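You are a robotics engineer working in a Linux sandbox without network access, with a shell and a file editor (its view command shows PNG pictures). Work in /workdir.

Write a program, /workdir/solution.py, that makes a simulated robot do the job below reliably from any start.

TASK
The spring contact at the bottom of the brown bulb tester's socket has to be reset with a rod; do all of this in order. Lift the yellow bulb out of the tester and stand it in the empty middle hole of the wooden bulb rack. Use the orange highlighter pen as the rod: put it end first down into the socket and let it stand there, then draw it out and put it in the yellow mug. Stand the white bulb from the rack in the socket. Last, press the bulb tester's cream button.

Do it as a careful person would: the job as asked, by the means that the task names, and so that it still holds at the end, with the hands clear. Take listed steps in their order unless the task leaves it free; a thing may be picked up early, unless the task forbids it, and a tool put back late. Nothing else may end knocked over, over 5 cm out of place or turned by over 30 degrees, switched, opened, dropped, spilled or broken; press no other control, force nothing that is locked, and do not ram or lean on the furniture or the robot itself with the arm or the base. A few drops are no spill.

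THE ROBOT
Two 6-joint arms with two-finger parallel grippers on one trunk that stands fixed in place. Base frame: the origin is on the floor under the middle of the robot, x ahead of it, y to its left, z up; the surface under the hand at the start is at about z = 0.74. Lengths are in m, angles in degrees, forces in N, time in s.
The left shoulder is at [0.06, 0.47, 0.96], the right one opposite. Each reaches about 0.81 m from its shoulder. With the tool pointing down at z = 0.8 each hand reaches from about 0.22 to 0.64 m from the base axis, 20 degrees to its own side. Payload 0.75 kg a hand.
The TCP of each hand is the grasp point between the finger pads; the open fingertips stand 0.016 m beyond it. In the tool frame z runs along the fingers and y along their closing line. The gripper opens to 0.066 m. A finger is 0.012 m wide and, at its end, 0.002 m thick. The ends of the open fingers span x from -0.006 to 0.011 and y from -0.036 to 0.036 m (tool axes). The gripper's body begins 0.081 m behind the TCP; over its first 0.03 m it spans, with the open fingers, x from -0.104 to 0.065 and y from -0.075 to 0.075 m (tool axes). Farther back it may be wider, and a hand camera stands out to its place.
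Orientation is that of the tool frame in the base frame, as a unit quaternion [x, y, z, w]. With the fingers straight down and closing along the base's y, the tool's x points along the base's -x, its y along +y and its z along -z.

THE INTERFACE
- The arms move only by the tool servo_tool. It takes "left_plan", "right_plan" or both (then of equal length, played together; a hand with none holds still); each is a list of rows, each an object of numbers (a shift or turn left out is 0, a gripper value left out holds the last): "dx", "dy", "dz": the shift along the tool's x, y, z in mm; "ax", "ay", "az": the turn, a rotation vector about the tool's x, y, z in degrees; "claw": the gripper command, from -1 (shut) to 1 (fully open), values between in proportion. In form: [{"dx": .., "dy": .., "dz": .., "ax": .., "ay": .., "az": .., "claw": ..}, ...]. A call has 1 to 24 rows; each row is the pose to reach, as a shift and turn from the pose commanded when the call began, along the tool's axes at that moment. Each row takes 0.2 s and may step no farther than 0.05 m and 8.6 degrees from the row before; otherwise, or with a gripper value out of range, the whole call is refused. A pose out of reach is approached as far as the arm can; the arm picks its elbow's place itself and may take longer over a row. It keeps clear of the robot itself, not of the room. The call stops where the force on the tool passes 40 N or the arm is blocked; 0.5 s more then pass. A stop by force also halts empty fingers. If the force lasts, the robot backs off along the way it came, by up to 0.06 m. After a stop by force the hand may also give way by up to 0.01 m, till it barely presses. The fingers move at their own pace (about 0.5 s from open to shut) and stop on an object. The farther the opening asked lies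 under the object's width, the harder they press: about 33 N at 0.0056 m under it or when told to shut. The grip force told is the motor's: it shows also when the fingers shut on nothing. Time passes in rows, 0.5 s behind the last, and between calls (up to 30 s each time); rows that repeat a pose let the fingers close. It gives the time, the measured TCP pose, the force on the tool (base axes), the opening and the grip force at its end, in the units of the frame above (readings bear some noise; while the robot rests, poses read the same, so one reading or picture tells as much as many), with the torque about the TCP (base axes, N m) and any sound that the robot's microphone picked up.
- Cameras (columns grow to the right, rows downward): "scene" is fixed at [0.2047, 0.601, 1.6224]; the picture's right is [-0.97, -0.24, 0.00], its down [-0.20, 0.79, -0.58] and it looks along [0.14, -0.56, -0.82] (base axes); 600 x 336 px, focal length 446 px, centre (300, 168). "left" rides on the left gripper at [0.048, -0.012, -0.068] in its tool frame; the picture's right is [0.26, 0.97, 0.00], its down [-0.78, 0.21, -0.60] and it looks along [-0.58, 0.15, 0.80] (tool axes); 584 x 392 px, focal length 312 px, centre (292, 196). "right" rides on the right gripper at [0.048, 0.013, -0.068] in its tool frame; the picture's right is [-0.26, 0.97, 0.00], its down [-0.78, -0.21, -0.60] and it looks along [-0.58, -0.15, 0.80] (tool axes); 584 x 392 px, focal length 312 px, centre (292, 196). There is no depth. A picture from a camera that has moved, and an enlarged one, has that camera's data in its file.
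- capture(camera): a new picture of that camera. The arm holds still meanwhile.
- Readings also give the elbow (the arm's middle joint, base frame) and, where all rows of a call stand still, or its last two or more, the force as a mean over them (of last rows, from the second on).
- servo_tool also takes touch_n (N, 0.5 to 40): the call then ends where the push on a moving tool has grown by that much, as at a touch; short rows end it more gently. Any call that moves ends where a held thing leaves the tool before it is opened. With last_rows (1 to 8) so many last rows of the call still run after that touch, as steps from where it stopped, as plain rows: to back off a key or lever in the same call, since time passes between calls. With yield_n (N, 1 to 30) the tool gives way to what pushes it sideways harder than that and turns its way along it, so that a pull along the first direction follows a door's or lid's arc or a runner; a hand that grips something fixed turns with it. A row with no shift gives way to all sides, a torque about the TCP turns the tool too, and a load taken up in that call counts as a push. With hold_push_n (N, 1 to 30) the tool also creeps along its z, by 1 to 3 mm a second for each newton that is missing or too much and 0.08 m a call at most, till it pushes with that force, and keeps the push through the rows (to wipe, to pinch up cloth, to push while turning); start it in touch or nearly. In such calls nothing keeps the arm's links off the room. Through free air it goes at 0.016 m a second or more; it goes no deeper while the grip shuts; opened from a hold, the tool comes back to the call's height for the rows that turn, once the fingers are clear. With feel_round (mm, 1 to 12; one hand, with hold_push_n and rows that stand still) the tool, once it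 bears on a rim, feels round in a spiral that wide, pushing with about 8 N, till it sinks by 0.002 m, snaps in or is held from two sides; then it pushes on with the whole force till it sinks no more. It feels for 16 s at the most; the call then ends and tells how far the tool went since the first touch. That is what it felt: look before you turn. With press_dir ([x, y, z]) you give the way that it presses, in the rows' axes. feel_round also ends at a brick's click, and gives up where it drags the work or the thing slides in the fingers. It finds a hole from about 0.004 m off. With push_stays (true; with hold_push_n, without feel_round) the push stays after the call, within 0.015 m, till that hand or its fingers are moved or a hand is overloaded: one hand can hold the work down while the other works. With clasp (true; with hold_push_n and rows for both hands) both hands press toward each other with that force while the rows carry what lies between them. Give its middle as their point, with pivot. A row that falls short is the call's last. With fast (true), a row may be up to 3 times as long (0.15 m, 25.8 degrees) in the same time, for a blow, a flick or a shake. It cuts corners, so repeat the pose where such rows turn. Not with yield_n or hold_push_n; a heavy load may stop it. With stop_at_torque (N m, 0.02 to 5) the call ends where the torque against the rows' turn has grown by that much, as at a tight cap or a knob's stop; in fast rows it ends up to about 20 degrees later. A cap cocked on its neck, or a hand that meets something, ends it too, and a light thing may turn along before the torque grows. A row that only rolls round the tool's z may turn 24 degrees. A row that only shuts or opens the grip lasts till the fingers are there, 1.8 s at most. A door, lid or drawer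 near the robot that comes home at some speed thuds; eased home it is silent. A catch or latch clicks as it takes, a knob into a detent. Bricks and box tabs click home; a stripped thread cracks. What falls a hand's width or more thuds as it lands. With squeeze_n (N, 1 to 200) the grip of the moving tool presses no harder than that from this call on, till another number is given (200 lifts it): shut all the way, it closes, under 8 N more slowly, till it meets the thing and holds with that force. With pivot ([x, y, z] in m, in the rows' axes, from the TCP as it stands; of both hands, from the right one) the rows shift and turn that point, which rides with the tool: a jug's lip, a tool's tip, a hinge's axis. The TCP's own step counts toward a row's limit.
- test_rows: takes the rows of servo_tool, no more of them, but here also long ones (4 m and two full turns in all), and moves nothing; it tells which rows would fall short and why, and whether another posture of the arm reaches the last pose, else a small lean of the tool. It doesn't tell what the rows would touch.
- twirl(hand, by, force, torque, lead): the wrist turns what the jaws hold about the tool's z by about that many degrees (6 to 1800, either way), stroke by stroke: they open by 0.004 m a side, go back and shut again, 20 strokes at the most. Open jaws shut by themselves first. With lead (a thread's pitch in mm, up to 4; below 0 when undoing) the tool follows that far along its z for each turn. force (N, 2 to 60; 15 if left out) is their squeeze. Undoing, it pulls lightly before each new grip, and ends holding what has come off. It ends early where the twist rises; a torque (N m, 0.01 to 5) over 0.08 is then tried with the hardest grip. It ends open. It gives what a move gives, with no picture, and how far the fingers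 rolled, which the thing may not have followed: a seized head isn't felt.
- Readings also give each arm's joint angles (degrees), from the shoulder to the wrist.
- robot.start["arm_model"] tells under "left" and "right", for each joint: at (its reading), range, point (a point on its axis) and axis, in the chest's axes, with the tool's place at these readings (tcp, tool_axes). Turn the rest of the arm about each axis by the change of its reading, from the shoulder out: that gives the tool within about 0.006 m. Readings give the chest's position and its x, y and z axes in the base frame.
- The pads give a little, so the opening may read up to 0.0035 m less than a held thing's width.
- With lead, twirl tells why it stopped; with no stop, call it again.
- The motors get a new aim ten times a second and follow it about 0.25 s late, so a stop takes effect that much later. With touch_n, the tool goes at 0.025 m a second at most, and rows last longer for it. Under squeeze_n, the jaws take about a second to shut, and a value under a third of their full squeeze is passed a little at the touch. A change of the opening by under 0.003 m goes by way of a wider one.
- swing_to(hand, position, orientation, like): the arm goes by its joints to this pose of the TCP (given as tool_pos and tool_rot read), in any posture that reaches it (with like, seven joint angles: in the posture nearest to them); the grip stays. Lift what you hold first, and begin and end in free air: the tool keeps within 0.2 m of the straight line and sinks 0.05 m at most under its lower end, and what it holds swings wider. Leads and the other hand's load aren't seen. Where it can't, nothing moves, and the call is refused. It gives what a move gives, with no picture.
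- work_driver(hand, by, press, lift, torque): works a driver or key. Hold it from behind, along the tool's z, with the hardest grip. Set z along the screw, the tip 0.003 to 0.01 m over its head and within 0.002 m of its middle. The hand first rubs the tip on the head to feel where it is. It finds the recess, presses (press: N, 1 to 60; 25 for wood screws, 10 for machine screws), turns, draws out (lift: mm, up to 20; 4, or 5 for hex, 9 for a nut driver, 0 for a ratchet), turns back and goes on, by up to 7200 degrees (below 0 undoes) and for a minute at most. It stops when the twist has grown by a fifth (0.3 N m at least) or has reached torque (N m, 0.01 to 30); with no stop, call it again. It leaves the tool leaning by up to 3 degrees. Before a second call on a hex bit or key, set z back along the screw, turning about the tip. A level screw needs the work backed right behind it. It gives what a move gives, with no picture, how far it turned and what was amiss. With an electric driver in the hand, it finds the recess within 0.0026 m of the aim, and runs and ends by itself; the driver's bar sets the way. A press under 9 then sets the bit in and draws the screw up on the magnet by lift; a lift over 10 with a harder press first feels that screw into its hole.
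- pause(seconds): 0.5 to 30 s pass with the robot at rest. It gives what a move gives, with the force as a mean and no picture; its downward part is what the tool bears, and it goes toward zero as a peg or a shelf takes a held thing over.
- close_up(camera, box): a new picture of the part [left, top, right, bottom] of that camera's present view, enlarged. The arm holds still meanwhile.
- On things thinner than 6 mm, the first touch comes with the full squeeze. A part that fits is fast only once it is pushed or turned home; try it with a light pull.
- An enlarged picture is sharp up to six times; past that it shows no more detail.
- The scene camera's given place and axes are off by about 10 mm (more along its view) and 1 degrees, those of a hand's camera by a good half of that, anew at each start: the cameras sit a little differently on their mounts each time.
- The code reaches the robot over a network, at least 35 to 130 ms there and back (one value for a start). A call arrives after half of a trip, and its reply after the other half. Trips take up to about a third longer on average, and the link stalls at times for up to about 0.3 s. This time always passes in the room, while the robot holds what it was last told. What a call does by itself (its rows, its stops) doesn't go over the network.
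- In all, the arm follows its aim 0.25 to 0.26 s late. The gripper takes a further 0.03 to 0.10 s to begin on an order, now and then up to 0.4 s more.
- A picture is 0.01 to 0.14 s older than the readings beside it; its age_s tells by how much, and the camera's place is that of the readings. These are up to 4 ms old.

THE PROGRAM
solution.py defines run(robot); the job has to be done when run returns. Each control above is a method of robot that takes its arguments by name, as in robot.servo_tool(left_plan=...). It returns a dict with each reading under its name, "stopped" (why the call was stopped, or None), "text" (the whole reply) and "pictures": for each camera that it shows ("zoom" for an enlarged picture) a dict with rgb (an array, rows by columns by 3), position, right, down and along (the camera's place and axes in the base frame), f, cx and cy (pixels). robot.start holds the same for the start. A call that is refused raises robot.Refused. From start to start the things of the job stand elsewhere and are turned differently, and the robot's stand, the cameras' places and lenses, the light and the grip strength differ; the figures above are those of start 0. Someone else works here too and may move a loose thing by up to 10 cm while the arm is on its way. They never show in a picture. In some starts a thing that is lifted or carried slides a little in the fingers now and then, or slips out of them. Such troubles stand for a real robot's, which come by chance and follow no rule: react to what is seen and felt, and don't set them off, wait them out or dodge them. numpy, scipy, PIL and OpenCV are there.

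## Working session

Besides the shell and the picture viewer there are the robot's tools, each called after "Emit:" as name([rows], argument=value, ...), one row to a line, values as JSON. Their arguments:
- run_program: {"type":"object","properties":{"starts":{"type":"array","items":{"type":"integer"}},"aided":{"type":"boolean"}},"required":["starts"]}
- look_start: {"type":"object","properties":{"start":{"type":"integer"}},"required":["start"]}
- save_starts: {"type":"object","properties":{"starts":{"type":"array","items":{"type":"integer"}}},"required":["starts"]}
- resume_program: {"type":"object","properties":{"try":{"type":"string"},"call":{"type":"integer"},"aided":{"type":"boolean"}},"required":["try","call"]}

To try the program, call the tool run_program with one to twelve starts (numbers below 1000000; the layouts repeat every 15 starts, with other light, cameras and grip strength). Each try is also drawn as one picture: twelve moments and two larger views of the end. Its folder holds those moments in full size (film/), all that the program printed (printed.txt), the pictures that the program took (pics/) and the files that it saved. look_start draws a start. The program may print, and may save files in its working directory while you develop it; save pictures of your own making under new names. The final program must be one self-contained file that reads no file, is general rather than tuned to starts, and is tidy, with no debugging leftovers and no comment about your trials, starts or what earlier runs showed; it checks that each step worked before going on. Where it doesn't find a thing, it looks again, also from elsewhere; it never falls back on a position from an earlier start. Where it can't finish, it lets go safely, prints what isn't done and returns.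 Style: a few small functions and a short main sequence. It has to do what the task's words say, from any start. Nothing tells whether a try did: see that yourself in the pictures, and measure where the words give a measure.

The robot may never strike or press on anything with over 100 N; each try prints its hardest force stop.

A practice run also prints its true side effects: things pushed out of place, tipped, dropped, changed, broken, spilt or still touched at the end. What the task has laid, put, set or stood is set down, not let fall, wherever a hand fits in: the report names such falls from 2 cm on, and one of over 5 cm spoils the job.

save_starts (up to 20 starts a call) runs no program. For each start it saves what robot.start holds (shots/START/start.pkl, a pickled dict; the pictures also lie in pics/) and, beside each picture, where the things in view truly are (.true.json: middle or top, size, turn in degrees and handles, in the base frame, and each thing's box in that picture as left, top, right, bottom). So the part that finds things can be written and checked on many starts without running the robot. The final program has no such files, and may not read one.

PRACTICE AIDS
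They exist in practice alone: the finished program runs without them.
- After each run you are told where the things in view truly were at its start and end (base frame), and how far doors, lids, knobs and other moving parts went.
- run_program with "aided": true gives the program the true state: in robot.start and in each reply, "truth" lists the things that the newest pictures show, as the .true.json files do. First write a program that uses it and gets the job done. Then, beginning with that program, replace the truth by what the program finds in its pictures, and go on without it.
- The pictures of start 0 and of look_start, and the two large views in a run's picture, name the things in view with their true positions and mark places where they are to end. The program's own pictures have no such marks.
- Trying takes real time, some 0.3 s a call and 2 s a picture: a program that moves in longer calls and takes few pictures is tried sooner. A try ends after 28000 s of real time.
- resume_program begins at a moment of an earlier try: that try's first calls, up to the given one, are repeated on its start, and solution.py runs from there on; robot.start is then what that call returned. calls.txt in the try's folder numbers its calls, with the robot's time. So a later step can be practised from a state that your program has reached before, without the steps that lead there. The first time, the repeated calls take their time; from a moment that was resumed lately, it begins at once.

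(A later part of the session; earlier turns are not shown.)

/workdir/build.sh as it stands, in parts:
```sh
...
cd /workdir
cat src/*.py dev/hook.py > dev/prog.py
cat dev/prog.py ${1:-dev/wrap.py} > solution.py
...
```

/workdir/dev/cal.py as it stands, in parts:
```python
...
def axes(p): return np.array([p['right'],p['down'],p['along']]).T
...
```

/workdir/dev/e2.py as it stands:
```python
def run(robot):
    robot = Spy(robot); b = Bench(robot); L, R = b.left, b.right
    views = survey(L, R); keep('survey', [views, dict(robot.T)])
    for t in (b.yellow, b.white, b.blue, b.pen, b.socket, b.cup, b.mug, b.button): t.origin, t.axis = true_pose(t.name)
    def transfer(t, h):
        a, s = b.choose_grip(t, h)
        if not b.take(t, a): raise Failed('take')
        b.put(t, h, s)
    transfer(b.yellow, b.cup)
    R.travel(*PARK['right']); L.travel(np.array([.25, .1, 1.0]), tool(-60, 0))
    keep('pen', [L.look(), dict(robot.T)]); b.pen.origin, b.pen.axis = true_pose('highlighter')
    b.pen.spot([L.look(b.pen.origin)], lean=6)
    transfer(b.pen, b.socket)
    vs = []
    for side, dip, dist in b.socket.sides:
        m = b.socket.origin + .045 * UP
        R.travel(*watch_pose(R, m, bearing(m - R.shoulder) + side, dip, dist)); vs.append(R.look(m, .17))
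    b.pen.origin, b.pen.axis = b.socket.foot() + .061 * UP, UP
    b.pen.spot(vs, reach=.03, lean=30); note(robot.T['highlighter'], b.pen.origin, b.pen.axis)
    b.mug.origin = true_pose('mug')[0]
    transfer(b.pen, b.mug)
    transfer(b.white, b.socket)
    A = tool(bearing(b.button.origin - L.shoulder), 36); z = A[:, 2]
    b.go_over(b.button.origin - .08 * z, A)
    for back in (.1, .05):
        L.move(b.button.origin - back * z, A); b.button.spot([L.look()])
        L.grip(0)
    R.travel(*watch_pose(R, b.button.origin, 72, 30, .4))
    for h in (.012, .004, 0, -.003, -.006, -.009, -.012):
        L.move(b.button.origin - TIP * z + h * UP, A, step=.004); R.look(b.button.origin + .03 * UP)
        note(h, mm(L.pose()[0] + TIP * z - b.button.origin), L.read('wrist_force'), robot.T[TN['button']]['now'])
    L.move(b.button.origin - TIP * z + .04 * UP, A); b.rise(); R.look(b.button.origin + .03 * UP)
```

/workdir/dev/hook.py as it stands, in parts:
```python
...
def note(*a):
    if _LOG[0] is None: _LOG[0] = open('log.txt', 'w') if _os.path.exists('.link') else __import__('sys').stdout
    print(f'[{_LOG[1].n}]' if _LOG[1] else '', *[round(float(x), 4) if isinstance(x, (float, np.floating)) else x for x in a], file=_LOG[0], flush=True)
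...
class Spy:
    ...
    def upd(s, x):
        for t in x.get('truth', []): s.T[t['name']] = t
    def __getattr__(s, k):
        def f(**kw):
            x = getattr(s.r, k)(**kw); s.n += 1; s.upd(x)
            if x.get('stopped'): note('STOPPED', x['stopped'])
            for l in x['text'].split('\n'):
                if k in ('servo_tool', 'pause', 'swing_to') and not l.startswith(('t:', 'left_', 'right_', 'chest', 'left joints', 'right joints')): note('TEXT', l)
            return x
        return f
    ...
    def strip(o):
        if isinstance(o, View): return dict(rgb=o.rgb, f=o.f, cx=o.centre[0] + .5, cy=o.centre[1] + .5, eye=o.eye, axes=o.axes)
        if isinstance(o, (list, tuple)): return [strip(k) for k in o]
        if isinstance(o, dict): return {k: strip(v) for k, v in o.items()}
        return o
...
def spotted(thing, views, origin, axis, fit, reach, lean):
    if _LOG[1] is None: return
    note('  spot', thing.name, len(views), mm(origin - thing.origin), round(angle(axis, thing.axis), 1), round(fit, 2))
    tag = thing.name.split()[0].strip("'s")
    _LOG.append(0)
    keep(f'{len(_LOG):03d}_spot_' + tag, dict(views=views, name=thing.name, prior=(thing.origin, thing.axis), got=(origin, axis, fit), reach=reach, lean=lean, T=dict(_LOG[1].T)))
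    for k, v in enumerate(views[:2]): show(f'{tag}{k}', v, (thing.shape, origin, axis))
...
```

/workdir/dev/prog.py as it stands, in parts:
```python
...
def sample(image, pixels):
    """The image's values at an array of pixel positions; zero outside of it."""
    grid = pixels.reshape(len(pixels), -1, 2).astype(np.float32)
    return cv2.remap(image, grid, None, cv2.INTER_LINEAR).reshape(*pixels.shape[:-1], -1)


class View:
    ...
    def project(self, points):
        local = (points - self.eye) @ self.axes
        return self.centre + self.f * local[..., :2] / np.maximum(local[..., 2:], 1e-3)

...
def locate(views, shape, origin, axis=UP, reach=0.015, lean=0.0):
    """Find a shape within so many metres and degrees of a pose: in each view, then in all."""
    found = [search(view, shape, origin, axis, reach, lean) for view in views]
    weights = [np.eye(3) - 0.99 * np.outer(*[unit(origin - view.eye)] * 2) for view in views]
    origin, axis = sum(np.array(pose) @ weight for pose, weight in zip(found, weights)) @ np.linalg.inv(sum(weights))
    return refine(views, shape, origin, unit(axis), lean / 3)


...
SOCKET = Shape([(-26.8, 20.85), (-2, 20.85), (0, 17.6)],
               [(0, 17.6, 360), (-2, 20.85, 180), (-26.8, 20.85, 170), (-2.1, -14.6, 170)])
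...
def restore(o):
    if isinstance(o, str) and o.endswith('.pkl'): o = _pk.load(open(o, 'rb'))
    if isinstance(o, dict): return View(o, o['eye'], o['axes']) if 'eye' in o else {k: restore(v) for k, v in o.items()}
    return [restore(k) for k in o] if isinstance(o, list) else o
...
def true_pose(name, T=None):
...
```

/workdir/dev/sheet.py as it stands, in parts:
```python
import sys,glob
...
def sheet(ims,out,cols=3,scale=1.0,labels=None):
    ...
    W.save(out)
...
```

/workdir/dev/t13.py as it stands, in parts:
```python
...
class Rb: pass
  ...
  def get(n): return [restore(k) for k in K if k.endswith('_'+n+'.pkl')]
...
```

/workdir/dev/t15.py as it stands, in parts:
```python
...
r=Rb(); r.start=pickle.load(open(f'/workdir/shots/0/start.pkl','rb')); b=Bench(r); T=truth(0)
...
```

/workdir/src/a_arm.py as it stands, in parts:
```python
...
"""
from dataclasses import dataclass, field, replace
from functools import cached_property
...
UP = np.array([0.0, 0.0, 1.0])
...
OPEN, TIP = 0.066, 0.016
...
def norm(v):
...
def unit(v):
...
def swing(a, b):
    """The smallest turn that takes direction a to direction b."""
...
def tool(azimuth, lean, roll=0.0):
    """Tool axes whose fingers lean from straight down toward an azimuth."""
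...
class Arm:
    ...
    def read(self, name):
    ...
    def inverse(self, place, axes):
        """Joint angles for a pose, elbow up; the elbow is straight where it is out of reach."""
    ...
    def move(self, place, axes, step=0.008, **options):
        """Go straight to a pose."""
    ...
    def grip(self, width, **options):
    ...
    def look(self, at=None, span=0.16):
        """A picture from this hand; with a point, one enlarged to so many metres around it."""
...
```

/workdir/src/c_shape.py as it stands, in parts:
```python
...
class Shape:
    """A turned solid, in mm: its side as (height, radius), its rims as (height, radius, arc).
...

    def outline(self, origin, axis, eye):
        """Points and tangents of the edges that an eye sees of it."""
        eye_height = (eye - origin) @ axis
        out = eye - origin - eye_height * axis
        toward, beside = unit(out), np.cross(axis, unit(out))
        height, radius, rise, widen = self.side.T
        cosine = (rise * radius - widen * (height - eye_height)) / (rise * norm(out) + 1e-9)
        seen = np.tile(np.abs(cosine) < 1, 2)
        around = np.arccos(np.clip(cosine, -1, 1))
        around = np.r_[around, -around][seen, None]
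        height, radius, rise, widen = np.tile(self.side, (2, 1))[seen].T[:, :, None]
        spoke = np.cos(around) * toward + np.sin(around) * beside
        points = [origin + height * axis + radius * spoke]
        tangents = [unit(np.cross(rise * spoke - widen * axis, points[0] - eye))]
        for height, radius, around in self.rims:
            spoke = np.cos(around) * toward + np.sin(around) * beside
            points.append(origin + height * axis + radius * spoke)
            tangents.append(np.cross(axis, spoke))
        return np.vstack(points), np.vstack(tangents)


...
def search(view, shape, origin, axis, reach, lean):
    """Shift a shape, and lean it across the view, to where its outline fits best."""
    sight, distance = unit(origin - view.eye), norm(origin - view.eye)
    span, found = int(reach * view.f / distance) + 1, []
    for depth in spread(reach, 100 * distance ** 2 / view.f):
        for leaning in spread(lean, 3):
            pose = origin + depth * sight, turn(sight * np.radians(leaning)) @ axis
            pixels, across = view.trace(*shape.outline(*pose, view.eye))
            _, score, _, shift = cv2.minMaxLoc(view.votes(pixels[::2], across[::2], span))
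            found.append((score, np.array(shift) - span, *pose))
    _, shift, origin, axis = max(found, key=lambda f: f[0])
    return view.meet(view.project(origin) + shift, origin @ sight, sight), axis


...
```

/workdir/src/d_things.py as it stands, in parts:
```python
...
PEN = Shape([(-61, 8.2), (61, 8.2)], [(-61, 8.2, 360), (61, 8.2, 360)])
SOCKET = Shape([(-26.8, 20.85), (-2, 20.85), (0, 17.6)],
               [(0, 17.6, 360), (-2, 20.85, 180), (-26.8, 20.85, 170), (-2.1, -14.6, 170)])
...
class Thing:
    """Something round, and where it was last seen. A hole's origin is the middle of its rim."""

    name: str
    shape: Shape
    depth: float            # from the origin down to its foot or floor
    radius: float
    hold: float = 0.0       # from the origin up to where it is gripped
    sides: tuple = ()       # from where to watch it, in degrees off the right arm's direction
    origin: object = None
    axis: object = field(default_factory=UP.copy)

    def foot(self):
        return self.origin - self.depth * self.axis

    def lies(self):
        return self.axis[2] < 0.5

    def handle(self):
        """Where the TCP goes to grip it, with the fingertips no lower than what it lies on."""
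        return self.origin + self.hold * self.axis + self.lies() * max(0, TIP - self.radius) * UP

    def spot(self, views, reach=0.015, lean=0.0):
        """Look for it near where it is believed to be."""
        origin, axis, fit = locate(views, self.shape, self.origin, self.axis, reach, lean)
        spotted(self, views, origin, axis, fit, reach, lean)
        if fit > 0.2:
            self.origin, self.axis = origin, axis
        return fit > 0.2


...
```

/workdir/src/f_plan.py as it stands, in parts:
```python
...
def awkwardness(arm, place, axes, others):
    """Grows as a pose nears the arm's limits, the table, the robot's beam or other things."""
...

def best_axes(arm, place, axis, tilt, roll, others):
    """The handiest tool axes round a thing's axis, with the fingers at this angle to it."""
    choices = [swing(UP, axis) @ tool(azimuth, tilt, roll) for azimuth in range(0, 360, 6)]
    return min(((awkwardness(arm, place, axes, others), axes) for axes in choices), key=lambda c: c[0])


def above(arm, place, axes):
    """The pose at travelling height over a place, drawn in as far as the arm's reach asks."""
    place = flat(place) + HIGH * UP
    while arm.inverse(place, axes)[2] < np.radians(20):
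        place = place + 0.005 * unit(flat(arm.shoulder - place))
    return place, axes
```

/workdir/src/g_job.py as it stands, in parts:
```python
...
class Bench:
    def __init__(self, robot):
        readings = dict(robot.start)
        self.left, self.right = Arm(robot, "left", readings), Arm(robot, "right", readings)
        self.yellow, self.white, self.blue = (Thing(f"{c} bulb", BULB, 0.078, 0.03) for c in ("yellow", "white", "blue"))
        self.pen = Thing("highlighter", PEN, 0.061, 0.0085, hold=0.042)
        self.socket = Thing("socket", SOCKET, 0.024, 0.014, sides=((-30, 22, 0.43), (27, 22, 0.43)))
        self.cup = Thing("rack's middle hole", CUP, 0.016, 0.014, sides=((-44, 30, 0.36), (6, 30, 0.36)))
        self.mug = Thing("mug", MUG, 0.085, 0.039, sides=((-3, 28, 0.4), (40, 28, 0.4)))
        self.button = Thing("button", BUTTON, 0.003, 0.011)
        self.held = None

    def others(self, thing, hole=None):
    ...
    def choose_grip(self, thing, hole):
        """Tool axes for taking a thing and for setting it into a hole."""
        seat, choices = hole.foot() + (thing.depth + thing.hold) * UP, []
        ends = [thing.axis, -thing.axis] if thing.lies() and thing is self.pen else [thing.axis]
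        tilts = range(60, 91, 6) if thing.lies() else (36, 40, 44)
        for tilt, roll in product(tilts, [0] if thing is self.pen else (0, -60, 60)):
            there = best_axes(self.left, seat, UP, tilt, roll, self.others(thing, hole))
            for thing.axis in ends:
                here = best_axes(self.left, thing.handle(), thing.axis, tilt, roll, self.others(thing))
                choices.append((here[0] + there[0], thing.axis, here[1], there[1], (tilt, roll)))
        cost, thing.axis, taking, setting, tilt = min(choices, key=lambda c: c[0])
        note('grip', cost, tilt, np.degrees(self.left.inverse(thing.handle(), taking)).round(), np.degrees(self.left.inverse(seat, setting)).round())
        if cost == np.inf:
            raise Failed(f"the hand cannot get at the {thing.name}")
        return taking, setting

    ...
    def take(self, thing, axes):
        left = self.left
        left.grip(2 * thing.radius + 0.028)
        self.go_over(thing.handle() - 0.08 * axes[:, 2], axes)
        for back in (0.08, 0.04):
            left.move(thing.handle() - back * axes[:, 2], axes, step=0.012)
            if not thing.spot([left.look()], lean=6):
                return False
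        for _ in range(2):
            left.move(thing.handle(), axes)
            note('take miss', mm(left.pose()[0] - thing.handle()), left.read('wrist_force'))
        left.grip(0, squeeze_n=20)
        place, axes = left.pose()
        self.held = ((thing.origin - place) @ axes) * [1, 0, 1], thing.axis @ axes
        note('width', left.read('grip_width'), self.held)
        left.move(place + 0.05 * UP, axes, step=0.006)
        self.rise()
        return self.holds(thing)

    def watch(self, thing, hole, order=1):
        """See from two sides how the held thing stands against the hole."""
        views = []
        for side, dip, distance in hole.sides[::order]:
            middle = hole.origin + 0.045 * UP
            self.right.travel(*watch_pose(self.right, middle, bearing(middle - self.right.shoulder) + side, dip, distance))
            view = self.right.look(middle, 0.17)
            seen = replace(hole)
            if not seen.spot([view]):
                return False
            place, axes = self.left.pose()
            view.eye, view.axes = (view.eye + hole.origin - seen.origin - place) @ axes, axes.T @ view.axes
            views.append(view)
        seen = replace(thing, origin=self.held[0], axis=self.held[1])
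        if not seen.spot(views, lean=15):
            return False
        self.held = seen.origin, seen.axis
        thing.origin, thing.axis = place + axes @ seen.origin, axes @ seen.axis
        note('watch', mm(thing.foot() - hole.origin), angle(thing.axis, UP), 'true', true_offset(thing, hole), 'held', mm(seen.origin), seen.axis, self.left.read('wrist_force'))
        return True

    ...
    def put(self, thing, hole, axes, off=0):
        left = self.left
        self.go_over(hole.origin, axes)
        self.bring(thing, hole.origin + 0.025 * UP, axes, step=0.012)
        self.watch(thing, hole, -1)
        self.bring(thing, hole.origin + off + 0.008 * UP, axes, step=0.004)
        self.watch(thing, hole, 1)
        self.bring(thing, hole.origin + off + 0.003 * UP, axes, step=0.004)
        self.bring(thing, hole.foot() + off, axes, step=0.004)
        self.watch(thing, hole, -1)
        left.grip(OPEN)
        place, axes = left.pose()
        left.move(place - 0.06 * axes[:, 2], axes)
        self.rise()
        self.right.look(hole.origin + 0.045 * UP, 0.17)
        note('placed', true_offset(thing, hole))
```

View /workdir/view/a.png

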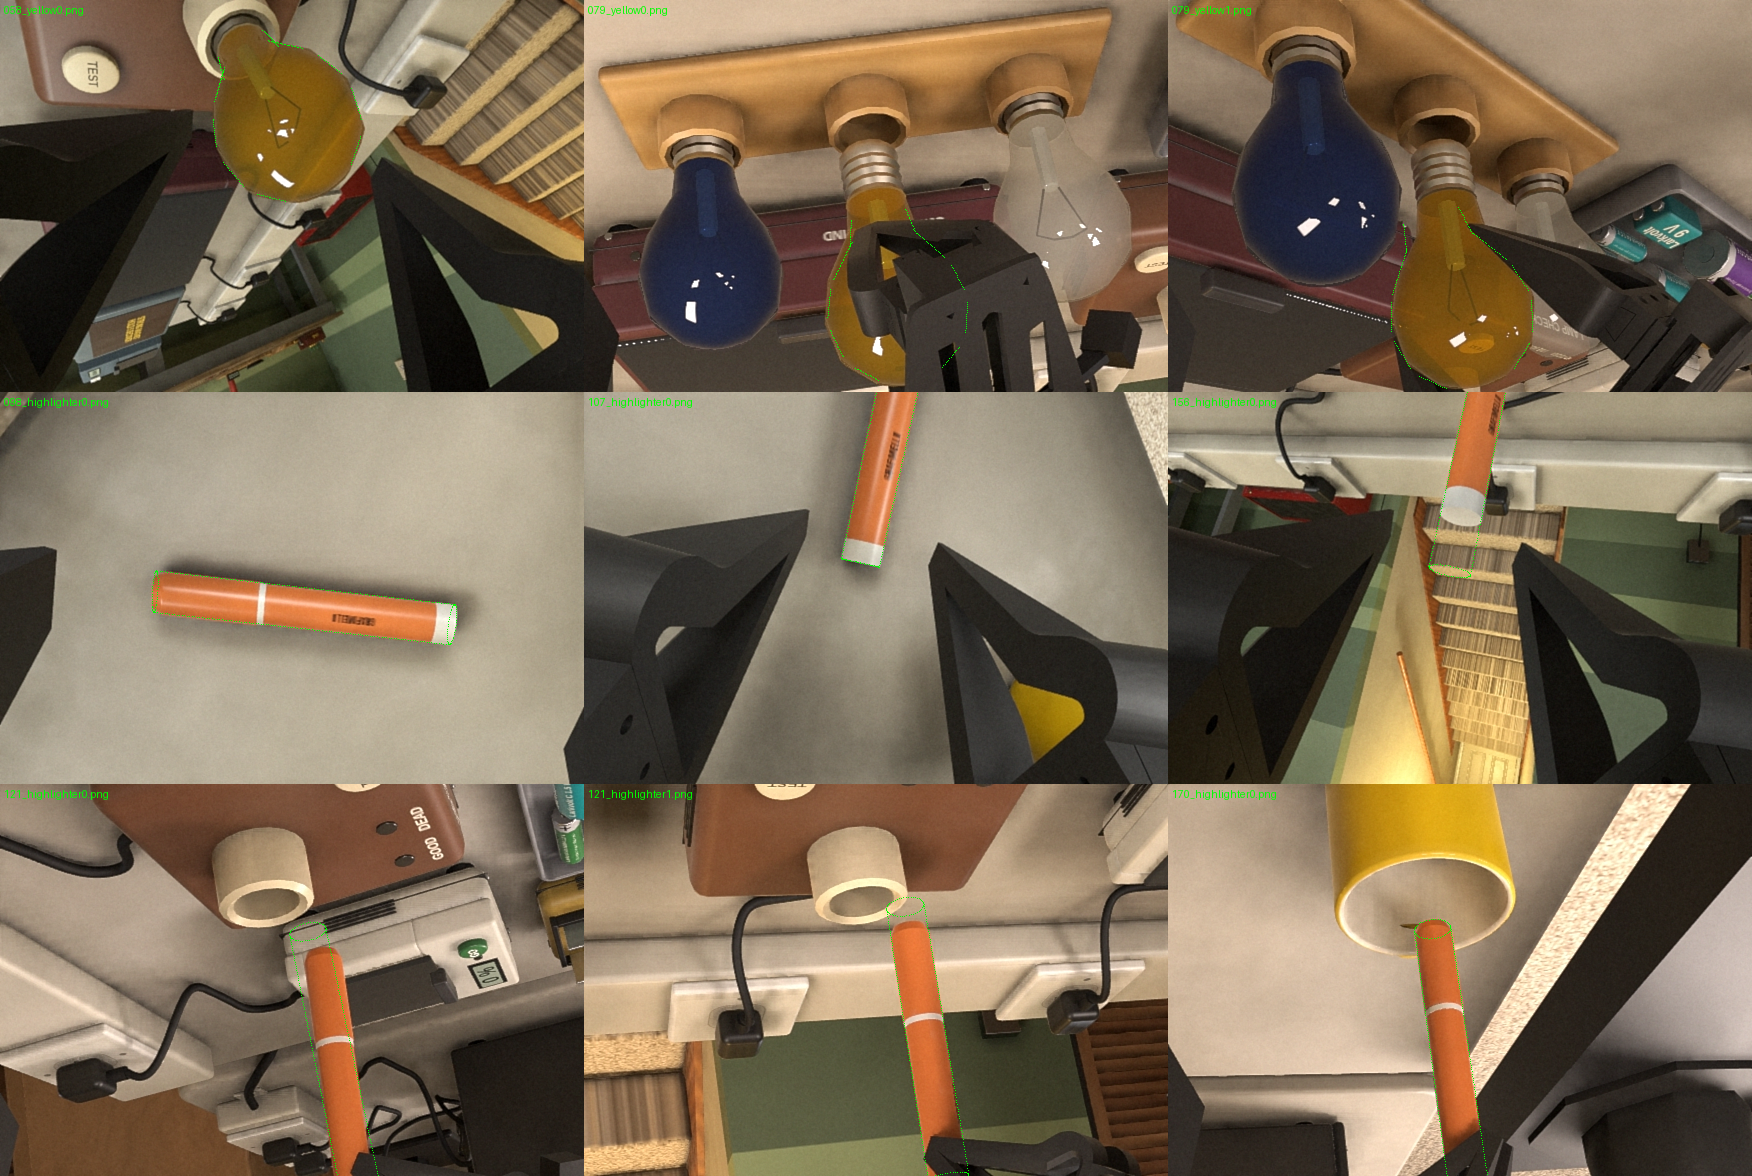

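```bash
cd /workdir && cat > dev/t17.py <<'EOF'
from t13 import *
from sheet import sheet
out=[]
for f in sorted(glob.glob('/workdir/runs/007_start5/kept/*spot_white*'))[3:4]+sorted(glob.glob('/workdir/runs/007_start5/kept/*spot_yellow*'))[2:3]:
    d=restore(f); o,a,fit=d['got']
    for v in d['views']:
        t=v.eye-o; t=unit(t-(t@a)*a); s=np.cross(a,t)
        X,H=np.meshgrid(np.arange(-18,18,.1),np.arange(-44,-84,-.1))
        P=o+(X[...,None]*s+H[...,None]*a+np.sqrt(np.maximum(12.7**2-X**2,0))[...,None]*t)/1000
        im=sample(v.rgb,v.project(P)); im[::20,::10]=(0,255,0); im[60::100,::2]=(255,0,0); out.append(im)
sheet(out,'/workdir/view/a.png',4,1)
EOF
python3 dev/t17.py
```

```text
(no output)
```

View /workdir/view/a.png

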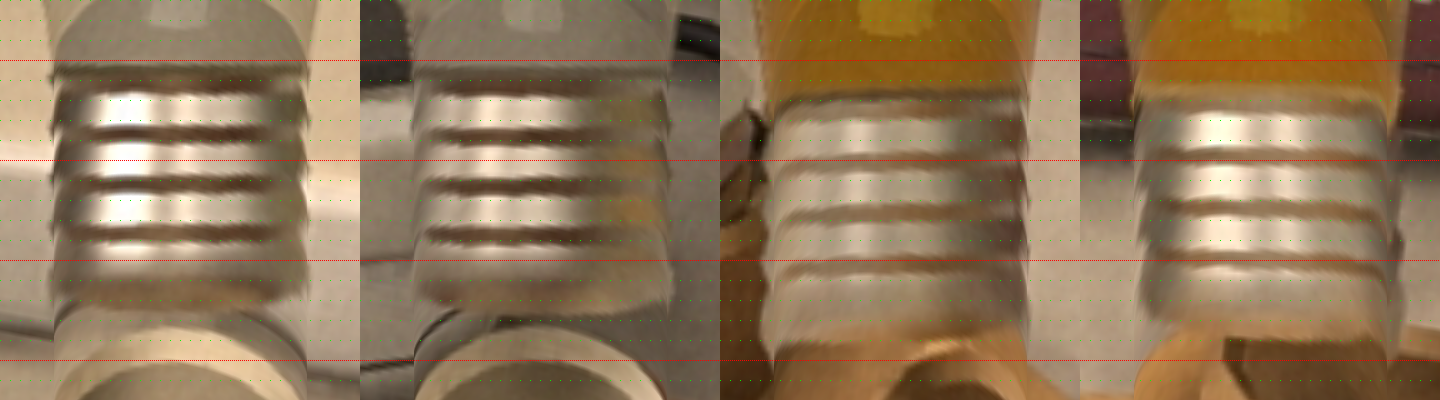

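```bash
cd /workdir && cat > dev/t17.py <<'EOF'
from t13 import *
from sheet import sheet
out=[]
for n,k in (('098',0),('147',0),('147',1)):
    d=restore(glob.glob(f'/workdir/runs/007_start5/kept/{n}*spot_high*')[0]); o,a,fit=d['got']; v=d['views'][k]
    if n=='147':
        S=true_pose('socket',d['T'])[0]; s,_,f=locate([v],SOCKET,S); o=s+np.array(d['T']['highlighter']['centre'])-S; a=UP; print(f)
    t=v.eye-o; t=unit(t-(t@a)*a); s=np.cross(a,t)
    H,X=np.meshgrid(np.arange(-70,70,.1),np.arange(-12,12,.1))
    P=o+(X[...,None]*s+H[...,None]*a+np.sqrt(np.maximum(8**2-X**2,0))[...,None]*t)/1000
    im=sample(v.rgb,v.project(P)).astype(float); g=im[...,0]-im[...,1]
    for h in (-58,-50,-40,-30,-22,-12,0,20,40,50):
        p=g[:,(h+70)*10-5:(h+70)*10+5].mean(1); i=np.flatnonzero(p>(p[50:190].mean()+p[:10].mean())/2); print(h,(i[-1]-i[0]+1)/20,end='; ')
    p=g[100:140].mean(0); print('\n',np.flatnonzero(np.diff(p>60))/10-70)
    im=im.astype(np.uint8); im[::20,::20]=(0,255,0); im[::2,::100]=(255,0,0); out.append(im)
sheet(out,'/workdir/view/a.png',1,1)
EOF
python3 dev/t17.py
```

```text
-58 12.0; -50 7.95; -40 8.0; -30 8.0; -22 8.05; -12 8.05; 0 8.05; 20 8.55; 40 8.5; 50 8.5; 
 [-52.5  16.5  19.7  61.1]
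0.72428338880303
-58 10.95; -50 10.4; -40 8.6; -30 8.35; -22 8.35; -12 7.8; 0 7.75; 20 7.75; 40 7.95; 50 8.0; 
 [-42.  -17.4 -14.7  53.7]
0.7127724796737699
-58 11.65; -50 11.15; -40 8.45; -30 8.25; -22 8.15; -12 7.55; 0 7.65; 20 7.7; 40 7.8; 50 7.7; 
 [-42.  -17.7 -15.   53.5]
```

View /workdir/view/a.png

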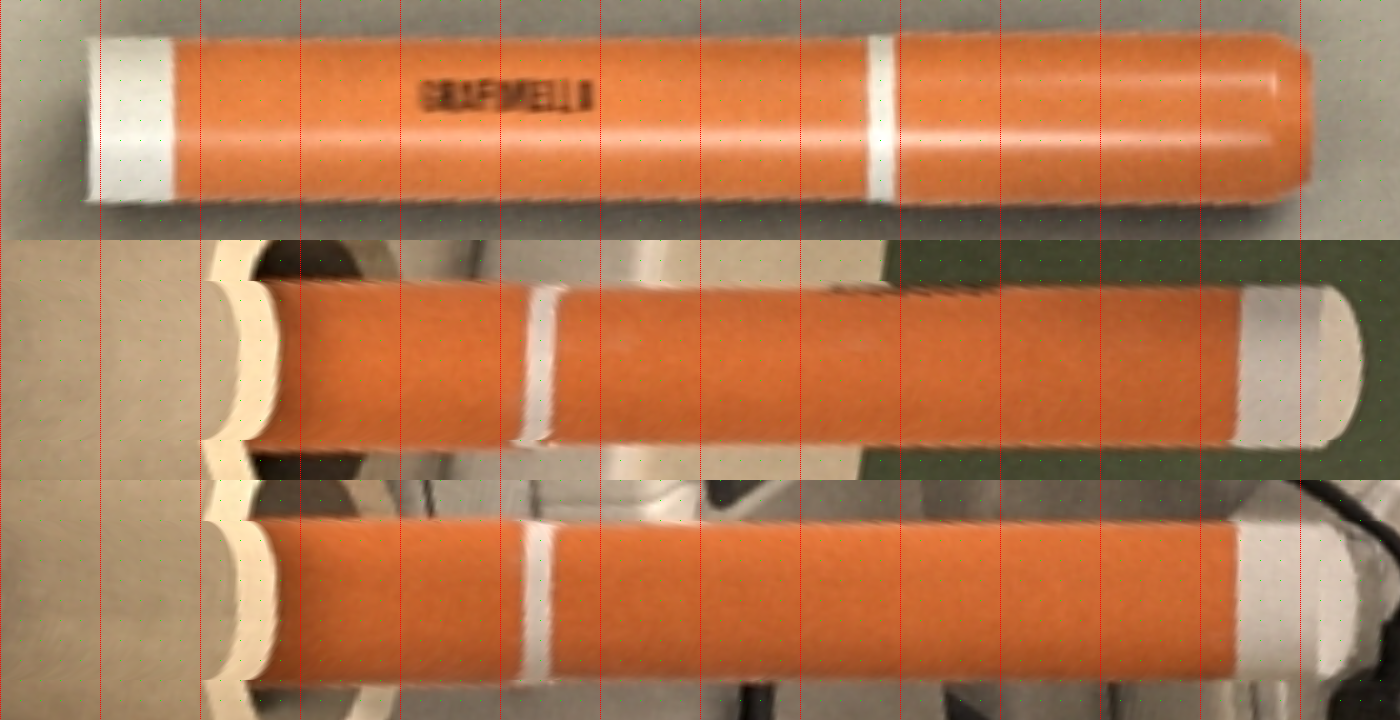

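```bash
cd /workdir && python3 - <<'EOF'
s=open('src/c_shape.py').read()
s=s.replace('''    def outline(self''','''    def above(self, height):
        part = copy(self)
        part.side, part.rims = self.side[self.side[:, 0] > height], [r for r in self.rims if r[0] > height]
        return part

    def flipped(self):
        other = copy(self)
        other.side, other.rims = self.side * [-1, 1, 1, -1], [(-h, *rest) for h, *rest in self.rims]
        return other

    def outline(self''')
s=s.replace("found.append((score, np.array","found.append((score - 0.001 * abs(leaning), np.array")
open('src/c_shape.py','w').write(s)
s=open('src/a_arm.py').read()
open('src/a_arm.py','w').write(s.replace("from dataclasses","from copy import copy\nfrom dataclasses"))
s=open('src/d_things.py').read()
a=s.index('BULB ='); b=s.index('SOCKET =')
s=s[:a]+'''BULB = Shape([(-74, 12.7), (-52, 12.6), (-36.4, 14.9), (-14.5, 26.6), (0, 29.8), (15, 25.8), (26, 15), (30, 0)],
             [(h, 12.7, 120) for h in (-50.8, -53.3, -58.2, -63.2, -68.2, -75)])
PEN = Shape([(-61, 6.3), (-57.5, 8.45), (-19.3, 8.45), (-16.6, 8), (61, 8)],
            [(-61, 6.3, 360), (-19.3, 8.3, 160), (-16.6, 8, 160), (52.6, 8, 160), (61, 8, 360)])
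'''+s[b:]
s=s.replace("    origin: object = None\n","    hole: object = None     # the hole that it stands in\n    origin: object = None\n")
a=s.index('    def handle'); b=s.index('    def spot')
s=s[:a]+'''    def flip(self):
        self.shape, self.axis = self.shape.flipped(), -self.axis

    def opening(self):
        return min(OPEN, 2 * self.radius + 0.022)

    def handle(self, axes):
        """Where the TCP goes to grip it, with the fingertips no lower than what it lies on."""
        reach = np.max([-axes[2] @ (x, y * self.opening(), TIP) for x in (-0.004, 0.009) for y in (-0.5, 0.5)])
        short = max(0, reach - self.radius) / max(0.5, -axes[2, 2]) if self.lies() else 0
        return self.origin + self.hold * self.axis - axes @ [0.003, 0, short]

'''+s[b:]
s=s.replace("        origin, axis, fit = locate(views, self.shape, self","        shape = self.shape.above(self.hole.depth - self.depth) if self.hole else self.shape\n        origin, axis, fit = locate(views, shape, self")
open('src/d_things.py','w').write(s)
s=open('src/f_plan.py').read()
a=s.index('def best_axes'); b=s.index('def above')
s=s[:a]+'''def best_axes(arm, thing, tilt, roll, others):
    """The handiest tool axes round a thing's axis, with the fingers at this angle to it."""
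    choices = [swing(UP, thing.axis) @ tool(azimuth, tilt, roll) for azimuth in range(0, 360, 6)]
    return min(((awkwardness(arm, thing.handle(axes), axes, others), axes) for axes in choices), key=lambda c: c[0])


'''+s[b:]
open('src/f_plan.py','w').write(s)
s=open('src/g_job.py').read()
a=s.index('        seat, choices'); b=s.index('        if cost == np.inf')
s=s[:a]+'''        seated, choices = replace(thing, origin=hole.foot() + thing.depth * UP, axis=UP), []
        ends = [replace(thing)]
        if thing.lies() and thing is self.pen:
            ends.append(replace(thing, shape=thing.shape.flipped(), axis=-thing.axis))
        tilts = range(60, 91, 6) if thing.lies() else (36, 40, 44)
        for tilt, roll in product(tilts, [0] if thing is self.pen else (0, -60, 60)):
            there = best_axes(self.left, seated, tilt, roll, self.others(thing, hole))
            for end in ends:
                here = best_axes(self.left, end, tilt, roll, self.others(thing))
                choices.append((here[0] + there[0], end.shape, end.axis, here[1], there[1], (tilt, roll)))
        cost, thing.shape, thing.axis, taking, setting, tilt = min(choices, key=lambda c: c[0])
        note('grip', cost, tilt, taking[2, 1], np.degrees(self.left.inverse(thing.handle(taking), taking)).round(), np.degrees(self.left.inverse(seated.handle(setting), setting)).round())
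'''+s[b:]
s=s.replace("thing.handle()","thing.handle(axes)").replace("SOCKET, 0.024","SOCKET, 0.023").replace("((-44, 30, 0.36), (6, 30, 0.36))","((-44, 24, 0.36), (6, 26, 0.36))")
s=s.replace("        left.move(place + 0.05 * UP, axes, step=0.006)\n","        left.move(place + 0.05 * UP, axes, step=0.006)\n        thing.hole = None\n")
s=s.replace("        self.watch(thing, hole, -1)\n        left.grip(OPEN)","        thing.hole = hole\n        self.watch(thing, hole, -1)\n        left.grip(OPEN)").replace("seen.spot(views, lean=15)","seen.spot(views, 0.02, 15)").replace("seen.spot([view])","seen.spot([view], 0.02)")
open('src/g_job.py','w').write(s)
s=open('dev/e2.py').read()
s=s.replace("b.pen.spot([L.look(b.pen.origin)], lean=6)","v = L.look(b.pen.origin)\n    if locate([v], PEN, b.pen.origin, b.pen.axis, .02, 6)[2] < locate([v], PEN, b.pen.origin, -b.pen.axis, .02, 6)[2]: b.pen.axis = -b.pen.axis\n    b.pen.spot([v], .02, lean=6)")
s=s.replace("    def transfer","    b.yellow.hole, b.white.hole = b.socket, b.cup\n    def transfer").replace("(.012, .004, 0, -.003, -.006, -.009, -.012)","(.012, .004, -.007)").replace("tool(-60, 0))","tool(-60, -15))")
open('dev/e2.py','w').write(s)
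s=open('dev/hook.py').read()
s=s.replace(""".strip("'s")""",""".replace("'s", "")""").replace("name=thing.name, prior","name=thing.name, shape=(thing.shape.side, thing.shape.rims), cut=thing.hole and thing.hole.depth - thing.depth, prior")
s=s.replace("        for t in x.get('truth', []): s.T[t['name']] = t\n","""        for t in x.get('truth', []):
            o = s.T.get(t['name']); s.T[t['name']] = t
            if o and t['name'] in ('highlighter', 'mug', 'bulb rack', 'bulb tester', 'battery tray') and norm(np.subtract(o['centre'], t['centre'])) > .004 and abs(o['centre'][2] - t['centre'][2]) < .003 and t['foot_top_z'][0] < .745: note('MOVED', t['name'], o['centre'], t['centre'], o['yaw'], t['yaw'])
        w = x.get('left_grip_width')
        if w is not None:
            if abs(w - s.__dict__.get('w', w)) > .002: note('  width', w)
            s.w = w
""")
open('dev/hook.py','w').write(s)
EOF
./build.sh dev/e2.py; python3 dev/t14.py | grep grip
```

```text
 grip 3.6529 (40, 60) 0.5567 [-27.  65.  37.  -3.  38.  65.] [-54.  67.  42.  27.  36.  19.]
 grip 1.8871 (44, 0) 0.0 [-37.  57.  63. -52.  35.  78.] [-27.  63.  42.  -5.  31.   6.]
 grip 5.4732 (90, 0) -0.309 [-58.  67.  49. -10.  48. -59.] [ -18.   68.   58. -128.   49.  140.]
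 grip 5.1956 (90, 0) 0.2756 [-61.  49.  84. -16.  34. 135.] [ -17.   68.   58. -128.   49.  140.]
 grip 4.5514 (90, 0) -0.1392 [-56.  53.  77.   1.  43. -95.] [ -12.   65.   63. -125.   54.  140.]
 grip 3.5255 (72, 0) -0.1045 [-67.  69.  45.  -4.  84.   7.] [-18.  62.  56. -99.  34. 113.]
 grip 3.2349 (66, 0) 0.1219 [-70.  66.  53.  24.  44. 107.] [-19.  61.  53. -83.  32.  98.]
 grip 5.8877 (90, 0) 0.2419 [-60.  72.  37.  15.  68.   9.] [ -18.   68.   58. -128.   49.  140.]
 grip 8.2682 (72, 0) 0.5446 [ -53.   50.   92.  -67.   31. -136.] [-18.  62.  56. -99.  34. 113.]
```

Emit:
run_program(starts=[0,1,2,3], aided=true)

```text
start 0: the program ran to its end; ended at 377 s after 249 calls; force stops 0; side effects: bulb rack was pushed out of place; picture: runs/008_start0/film.png
truly, at the start (base frame, m): yellow light bulb middle [0.68, 0.15, 0.849], turned -90.0 degrees; bulb rack middle cup top [0.5, -0.05, 0.75], turned -90.0 degrees; highlighter middle [0.31, -0.07, 0.748], turned -174.0 degrees; bulb tester socket top [0.68, 0.15, 0.795], turned -90.0 degrees; mug middle [0.262, 0.264, 0.787], turned 36.0 degrees; white light bulb middle [0.5, 0.025, 0.804], turned -90.0 degrees; bulb tester test button middle [0.62, 0.11, 0.793], slid to -0.0 (shut 0.0, open 0.003); blue light bulb middle [0.5, -0.125, 0.804], turned -90.0 degrees; bulb rack middle [0.5, -0.05, 0.753], turned -90.0 degrees; D battery middle [0.485, 0.225, 0.759], turned -90.0 degrees; teal nine volt battery middle [0.485, 0.145, 0.752], turned -90.0 degrees; rechargeable AA battery middle [0.475, 0.295, 0.751], turned -90.0 degrees; rechargeable AA battery middle [0.498, 0.295, 0.751], turned -90.0 degrees; battery tray middle [0.51, 0.215, 0.75], turned -90.0 degrees; AA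 battery middle [0.52, 0.145, 0.751], turned -90.0 degrees; battery tester test button middle [0.487, 0.372, 0.771], slid to -0.0 (shut 0.0, open 0.003)
truly, at the end (base frame, m): yellow light bulb middle [0.63, 0.107, 0.862], turned -50.0 degrees; bulb rack middle cup top [0.654, 0.129, 0.819], turned -48.0 degrees; highlighter middle [0.247, 0.253, 0.808], turned -147.0 degrees; bulb tester socket top [0.68, 0.15, 0.795], turned -90.0 degrees; mug middle [0.262, 0.264, 0.787], turned 36.0 degrees; white light bulb middle [0.716, 0.264, 0.765], turned -28.0 degrees; bulb tester test button middle [0.62, 0.11, 0.793], slid to -0.0 (shut 0.0, open 0.003); blue light bulb middle [0.68, 0.052, 0.862], turned -47.0 degrees; bulb rack middle [0.653, 0.128, 0.821], turned -48.0 degrees; tape rewinder lid middle [0.654, -0.09, 0.811], turned to -0.0 degrees (shut 0.0, open 100.0); bulb tester middle [0.66, 0.15, 0.778], turned -90.0 degrees; tape rewinder middle [0.655, -0.09, 0.774], turned -90.0 degrees; AA battery middle [0.542, 0.145, 0.751], turned -90.0 degrees; AA battery middle [0.52, 0.145, 0.751], turned -90.0 degrees; C battery middle [0.535, 0.225, 0.756], turned -90.0 degrees; teal nine volt battery middle [0.485, 0.145, 0.752], turned -90.0 degrees
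truly, parts that move: bulb tester test button slides from 0 (shut) to 3 (open) mm: -0 at the start, -0 to 1.4 on the way, -0 at the end; battery tester test button slides from 0 (shut) to 3 (open) mm: -0 at the start, -0 to -0 on the way, -0 at the end; battery tester plus contact slides from 0 (shut) to 1 (open) mm: -0 at the start, -0 to -0 on the way, -0 at the end; battery tester sliding contact slides from 0 (shut) to 20 (open) mm: 0 at the start, 0 to 0 on the way, 0 at the end; tape rewinder lid turns from 0 (shut) to 100 (open) degrees: -0 at the start, -0 to -0 on the way, -0 at the end; bulk tape eraser erase button slides from 0 (shut) to 3 (open) mm: -0 at the start, -0 to -0 on the way, -0 at the end; battery charger start button slides from 0 (shut) to 3 (open) mm: -0 at the start, -0 to -0 on the way, -0 at the end; smoke alarm battery door turns from 0 (shut) to 100 (open) degrees: -0 at the start, -0 to -0 on the way, -0 at the end

start 1: the program crashed; ended at 166 s after 112 calls; force stops 0; side effects: none; picture: runs/008_start1/film.png
truly, at the start (base frame, m): yellow light bulb middle [0.68, 0.15, 0.849], turned -90.0 degrees; bulb rack middle cup top [0.5, -0.05, 0.75], turned -90.0 degrees; highlighter middle [0.299, -0.061, 0.748], turned 165.0 degrees; bulb tester socket top [0.68, 0.15, 0.795], turned -90.0 degrees; mug middle [0.284, 0.157, 0.787], turned 98.0 degrees; white light bulb middle [0.5, 0.025, 0.804], turned -90.0 degrees; bulb tester test button middle [0.62, 0.11, 0.793], slid to -0.0 (shut 0.0, open 0.003); blue light bulb middle [0.5, -0.125, 0.804], turned -90.0 degrees; D battery middle [0.485, 0.225, 0.759], turned -90.0 degrees; teal nine volt battery middle [0.485, 0.145, 0.752], turned -90.0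 degrees; rechargeable AA battery middle [0.475, 0.295, 0.751], turned -90.0 degrees; battery tray middle [0.51, 0.215, 0.75], turned -90.0 degrees; AA battery middle [0.52, 0.145, 0.751], turned -90.0 degrees; C battery middle [0.535, 0.225, 0.756], turned -90.0 degrees; rechargeable AA battery middle [0.498, 0.295, 0.751], turned -90.0 degrees; AA battery middle [0.542, 0.145, 0.751], turned -90.0 degrees
truly, at the end (base frame, m): yellow light bulb middle [0.501, -0.049, 0.804], turned -89.0 degrees; bulb rack middle cup top [0.501, -0.049, 0.75], turned -90.0 degrees; highlighter middle [0.194, -0.034, 0.748], turned 101.0 degrees; bulb tester socket top [0.68, 0.15, 0.795], turned -90.0 degrees; mug middle [0.284, 0.157, 0.787], turned 98.0 degrees; white light bulb middle [0.501, 0.026, 0.804], turned -90.0 degrees; bulb tester test button middle [0.62, 0.11, 0.793], slid to -0.0 (shut 0.0, open 0.003); blue light bulb middle [0.501, -0.124, 0.804], turned -90.0 degrees; bulb rack middle [0.501, -0.049, 0.753], turned -90.0 degrees; video tape middle [0.505, -0.395, 0.777], turned -93.0 degrees; teal nine volt battery middle [0.485, 0.145, 0.752], turned -90.0 degrees; video tape middle [0.505, -0.395, 0.752], turned -88.0 degrees; AA battery middle [0.52, 0.145, 0.751], turned -90.0 degrees; bulk tape eraser erase button middle [0.572, -0.435, 0.778], slid to -0.0 (shut 0.0, open 0.003); label roll middle [0.49, -0.535, 0.754], turned -90.0 degrees; AA battery middle [0.542, 0.145, 0.751], turned -90.0 degrees
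truly, parts that move: bulb tester test button slides from 0 (shut) to 3 (open) mm: -0 at the start, -0 to -0 on the way, -0 at the end; battery tester test button slides from 0 (shut) to 3 (open) mm: -0 at the start, -0 to -0 on the way, -0 at the end; battery tester plus contact slides from 0 (shut) to 1 (open) mm: -0 at the start, -0 to -0 on the way, -0 at the end; battery tester sliding contact slides from 0 (shut) to 20 (open) mm: 0 at the start, 0 to 0 on the way, 0 at the end; computer tower disc tray slides from 0 (shut) to 140 (open) mm: 0 at the start, 0 to 0 on the way, 0 at the end; tape rewinder lid turns from 0 (shut) to 100 (open) degrees: -0 at the start, -0 to -0 on the way, -0 at the end; battery charger start button slides from 0 (shut) to 3 (open) mm: -0 at the start, -0 to -0 on the way, -0 at the end; bulk tape eraser erase button slides from 0 (shut) to 3 (open) mm: -0 at the start, -0 to -0 on the way, -0 at the end
Traceback (most recent call last):
  File "solution.py", line 766, in run
    transfer(b.pen, b.socket)
    ~~~~~~~~^^^^^^^^^^^^^^^^^
  File "solution.py", line 758, in transfer
    if not b.take(t, a): raise Failed('take')
                         ^^^^^^^^^^^^^^^^^^^^
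<run_path>.Failed: take

start 2: the program crashed; ended at 159 s after 107 calls; force stops 1, the hardest at 40 N; side effects: none; picture: runs/008_start2/film.png
truly, at the start (base frame, m): yellow light bulb middle [0.68, 0.15, 0.849], turned -90.0 degrees; bulb rack middle cup top [0.5, -0.05, 0.75], turned -90.0 degrees; highlighter middle [0.332, 0.061, 0.748], turned 155.0 degrees; bulb tester socket top [0.68, 0.15, 0.795], turned -90.0 degrees; mug middle [0.298, 0.221, 0.787], turned -56.0 degrees; white light bulb middle [0.5, 0.025, 0.804], turned -90.0 degrees; bulb tester test button middle [0.62, 0.11, 0.793], slid to -0.0 (shut 0.0, open 0.003); blue light bulb middle [0.5, -0.125, 0.804], turned -90.0 degrees; D battery middle [0.485, 0.225, 0.759], turned -90.0 degrees; rechargeable AA battery middle [0.475, 0.295, 0.751], turned -90.0 degrees; battery tester test button middle [0.487, 0.372, 0.771], slid to -0.0 (shut 0.0, open 0.003); teal nine volt battery middle [0.485, 0.145, 0.752], turned -90.0 degrees; rechargeable AA battery middle [0.498, 0.295, 0.751], turned -90.0 degrees; battery tray middle [0.51, 0.215, 0.75], turned -90.0 degrees; C battery middle [0.535, 0.225, 0.756], turned -90.0 degrees; rechargeable AA battery middle [0.521, 0.295, 0.751], turned -90.0 degrees
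truly, at the end (base frame, m): yellow light bulb middle [0.508, -0.037, 0.812], turned -84.0 degrees; bulb rack middle cup top [0.5, -0.05, 0.75], turned -90.0 degrees; highlighter middle [0.353, 0.138, 0.748], turned 145.0 degrees; bulb tester socket top [0.68, 0.15, 0.795], turned -90.0 degrees; mug middle [0.298, 0.221, 0.787], turned -56.0 degrees; white light bulb middle [0.5, 0.026, 0.805], turned -90.0 degrees; bulb tester test button middle [0.62, 0.11, 0.793], slid to -0.0 (shut 0.0, open 0.003); teal nine volt battery middle [0.485, 0.145, 0.752], turned -90.0 degrees; AA battery middle [0.52, 0.145, 0.751], turned -90.0 degrees; D battery middle [0.485, 0.225, 0.759], turned -90.0 degrees; bulb rack middle [0.5, -0.05, 0.753], turned -90.0 degrees; battery tray middle [0.51, 0.215, 0.75], turned -90.0 degrees; AA battery middle [0.542, 0.145, 0.751], turned -90.0 degrees; C battery middle [0.535, 0.225, 0.756], turned -90.0 degrees; rechargeable AA battery middle [0.475, 0.295, 0.751], turned -90.0 degrees; blue light bulb middle [0.5, -0.125, 0.804], turned -90.0 degrees
truly, parts that move: bulb tester test button slides from 0 (shut) to 3 (open) mm: -0 at the start, -0 to -0 on the way, -0 at the end; battery tester test button slides from 0 (shut) to 3 (open) mm: -0 at the start, -0 to -0 on the way, -0 at the end; battery tester plus contact slides from 0 (shut) to 1 (open) mm: -0 at the start, -0 to -0 on the way, -0 at the end; battery tester sliding contact slides from 0 (shut) to 20 (open) mm: 0 at the start, 0 to 0 on the way, 0 at the end; tape rewinder lid turns from 0 (shut) to 100 (open) degrees: -0 at the start, -0 to -0 on the way, -0 at the end; battery charger start button slides from 0 (shut) to 3 (open) mm: -0 at the start, -0 to -0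 on the way, -0 at the end; smoke alarm battery door turns from 0 (shut) to 100 (open) degrees: -0 at the start, -0 to -0 on the way, -0 at the end; bulk tape eraser erase button slides from 0 (shut) to 3 (open) mm: -0 at the start, -0 to -0 on the way, -0 at the end
Traceback (most recent call last):
  File "solution.py", line 766, in run
    transfer(b.pen, b.socket)
    ~~~~~~~~^^^^^^^^^^^^^^^^^
  File "solution.py", line 758, in transfer
    if not b.take(t, a): raise Failed('take')
                         ^^^^^^^^^^^^^^^^^^^^
<run_path>.Failed: take

start 3: the program crashed; ended at 159 s after 112 calls; force stops 0; side effects: none; picture: runs/008_start3/film.png
truly, at the start (base frame, m): yellow light bulb middle [0.68, 0.15, 0.849], turned -90.0 degrees; bulb rack middle cup top [0.5, -0.05, 0.75], turned -90.0 degrees; highlighter middle [0.323, -0.084, 0.748], turned -179.0 degrees; bulb tester socket top [0.68, 0.15, 0.795], turned -90.0 degrees; mug middle [0.23, 0.282, 0.787], turned 108.0 degrees; white light bulb middle [0.5, 0.025, 0.804], turned -90.0 degrees; bulb tester test button middle [0.62, 0.11, 0.793], slid to -0.0 (shut 0.0, open 0.003); blue light bulb middle [0.5, -0.125, 0.804], turned -90.0 degrees; D battery middle [0.485, 0.225, 0.759], turned -90.0 degrees; rechargeable AA battery middle [0.475, 0.295, 0.751], turned -90.0 degrees; teal nine volt battery middle [0.485, 0.145, 0.752], turned -90.0 degrees; rechargeable AA battery middle [0.498, 0.295, 0.751], turned -90.0 degrees; battery tray middle [0.51, 0.215, 0.75], turned -90.0 degrees; C battery middle [0.535, 0.225, 0.756], turned -90.0 degrees; battery tester test button middle [0.487, 0.372, 0.771], slid to -0.0 (shut 0.0, open 0.003); rechargeable AA battery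 middle [0.521, 0.295, 0.751], turned -90.0 degrees
truly, at the end (base frame, m): yellow light bulb middle [0.5, -0.049, 0.804], turned -89.0 degrees; bulb rack middle cup top [0.5, -0.049, 0.75], turned -90.0 degrees; highlighter middle [0.32, -0.086, 0.748], turned 179.0 degrees; bulb tester socket top [0.68, 0.15, 0.795], turned -90.0 degrees; mug middle [0.23, 0.282, 0.787], turned 108.0 degrees; white light bulb middle [0.5, 0.026, 0.804], turned -90.0 degrees; bulb tester test button middle [0.62, 0.11, 0.793], slid to -0.0 (shut 0.0, open 0.003); blue light bulb middle [0.5, -0.124, 0.804], turned -90.0 degrees; bulb rack middle [0.5, -0.049, 0.753], turned -90.0 degrees; teal nine volt battery middle [0.485, 0.145, 0.752], turned -90.0 degrees; AA battery middle [0.52, 0.145, 0.751], turned -90.0 degrees; video tape middle [0.505, -0.395, 0.777], turned -93.0 degrees; AA battery middle [0.542, 0.145, 0.751], turned -90.0 degrees; video tape middle [0.505, -0.395, 0.752], turned -88.0 degrees; D battery middle [0.485, 0.225, 0.759], turned -90.0 degrees; tape rewinder lid middle [0.654, -0.09, 0.811], turned to -0.0 degrees (shut 0.0, open 100.0)
truly, parts that move: bulb tester test button slides from 0 (shut) to 3 (open) mm: -0 at the start, -0 to -0 on the way, -0 at the end; battery tester test button slides from 0 (shut) to 3 (open) mm: -0 at the start, -0 to -0 on the way, -0 at the end; battery tester plus contact slides from 0 (shut) to 1 (open) mm: -0 at the start, -0 to -0 on the way, -0 at the end; battery tester sliding contact slides from 0 (shut) to 20 (open) mm: 0 at the start, 0 to 0 on the way, 0 at the end; tape rewinder lid turns from 0 (shut) to 100 (open) degrees: -0 at the start, -0 to -0 on the way, -0 at the end; battery charger start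 button slides from 0 (shut) to 3 (open) mm: -0 at the start, -0 to -0 on the way, -0 at the end; bulk tape eraser erase button slides from 0 (shut) to 3 (open) mm: -0 at the start, -0 to -0 on the way, -0 at the end; battery charger lid turns from 0 (shut) to 100 (open) degrees: -0 at the start, -0 to -0 on the way, -0 at the end
Traceback (most recent call last):
  File "solution.py", line 766, in run
    transfer(b.pen, b.socket)
    ~~~~~~~~^^^^^^^^^^^^^^^^^
  File "solution.py", line 758, in transfer
    if not b.take(t, a): raise Failed('take')
                         ^^^^^^^^^^^^^^^^^^^^
<run_path>.Failed: take
```

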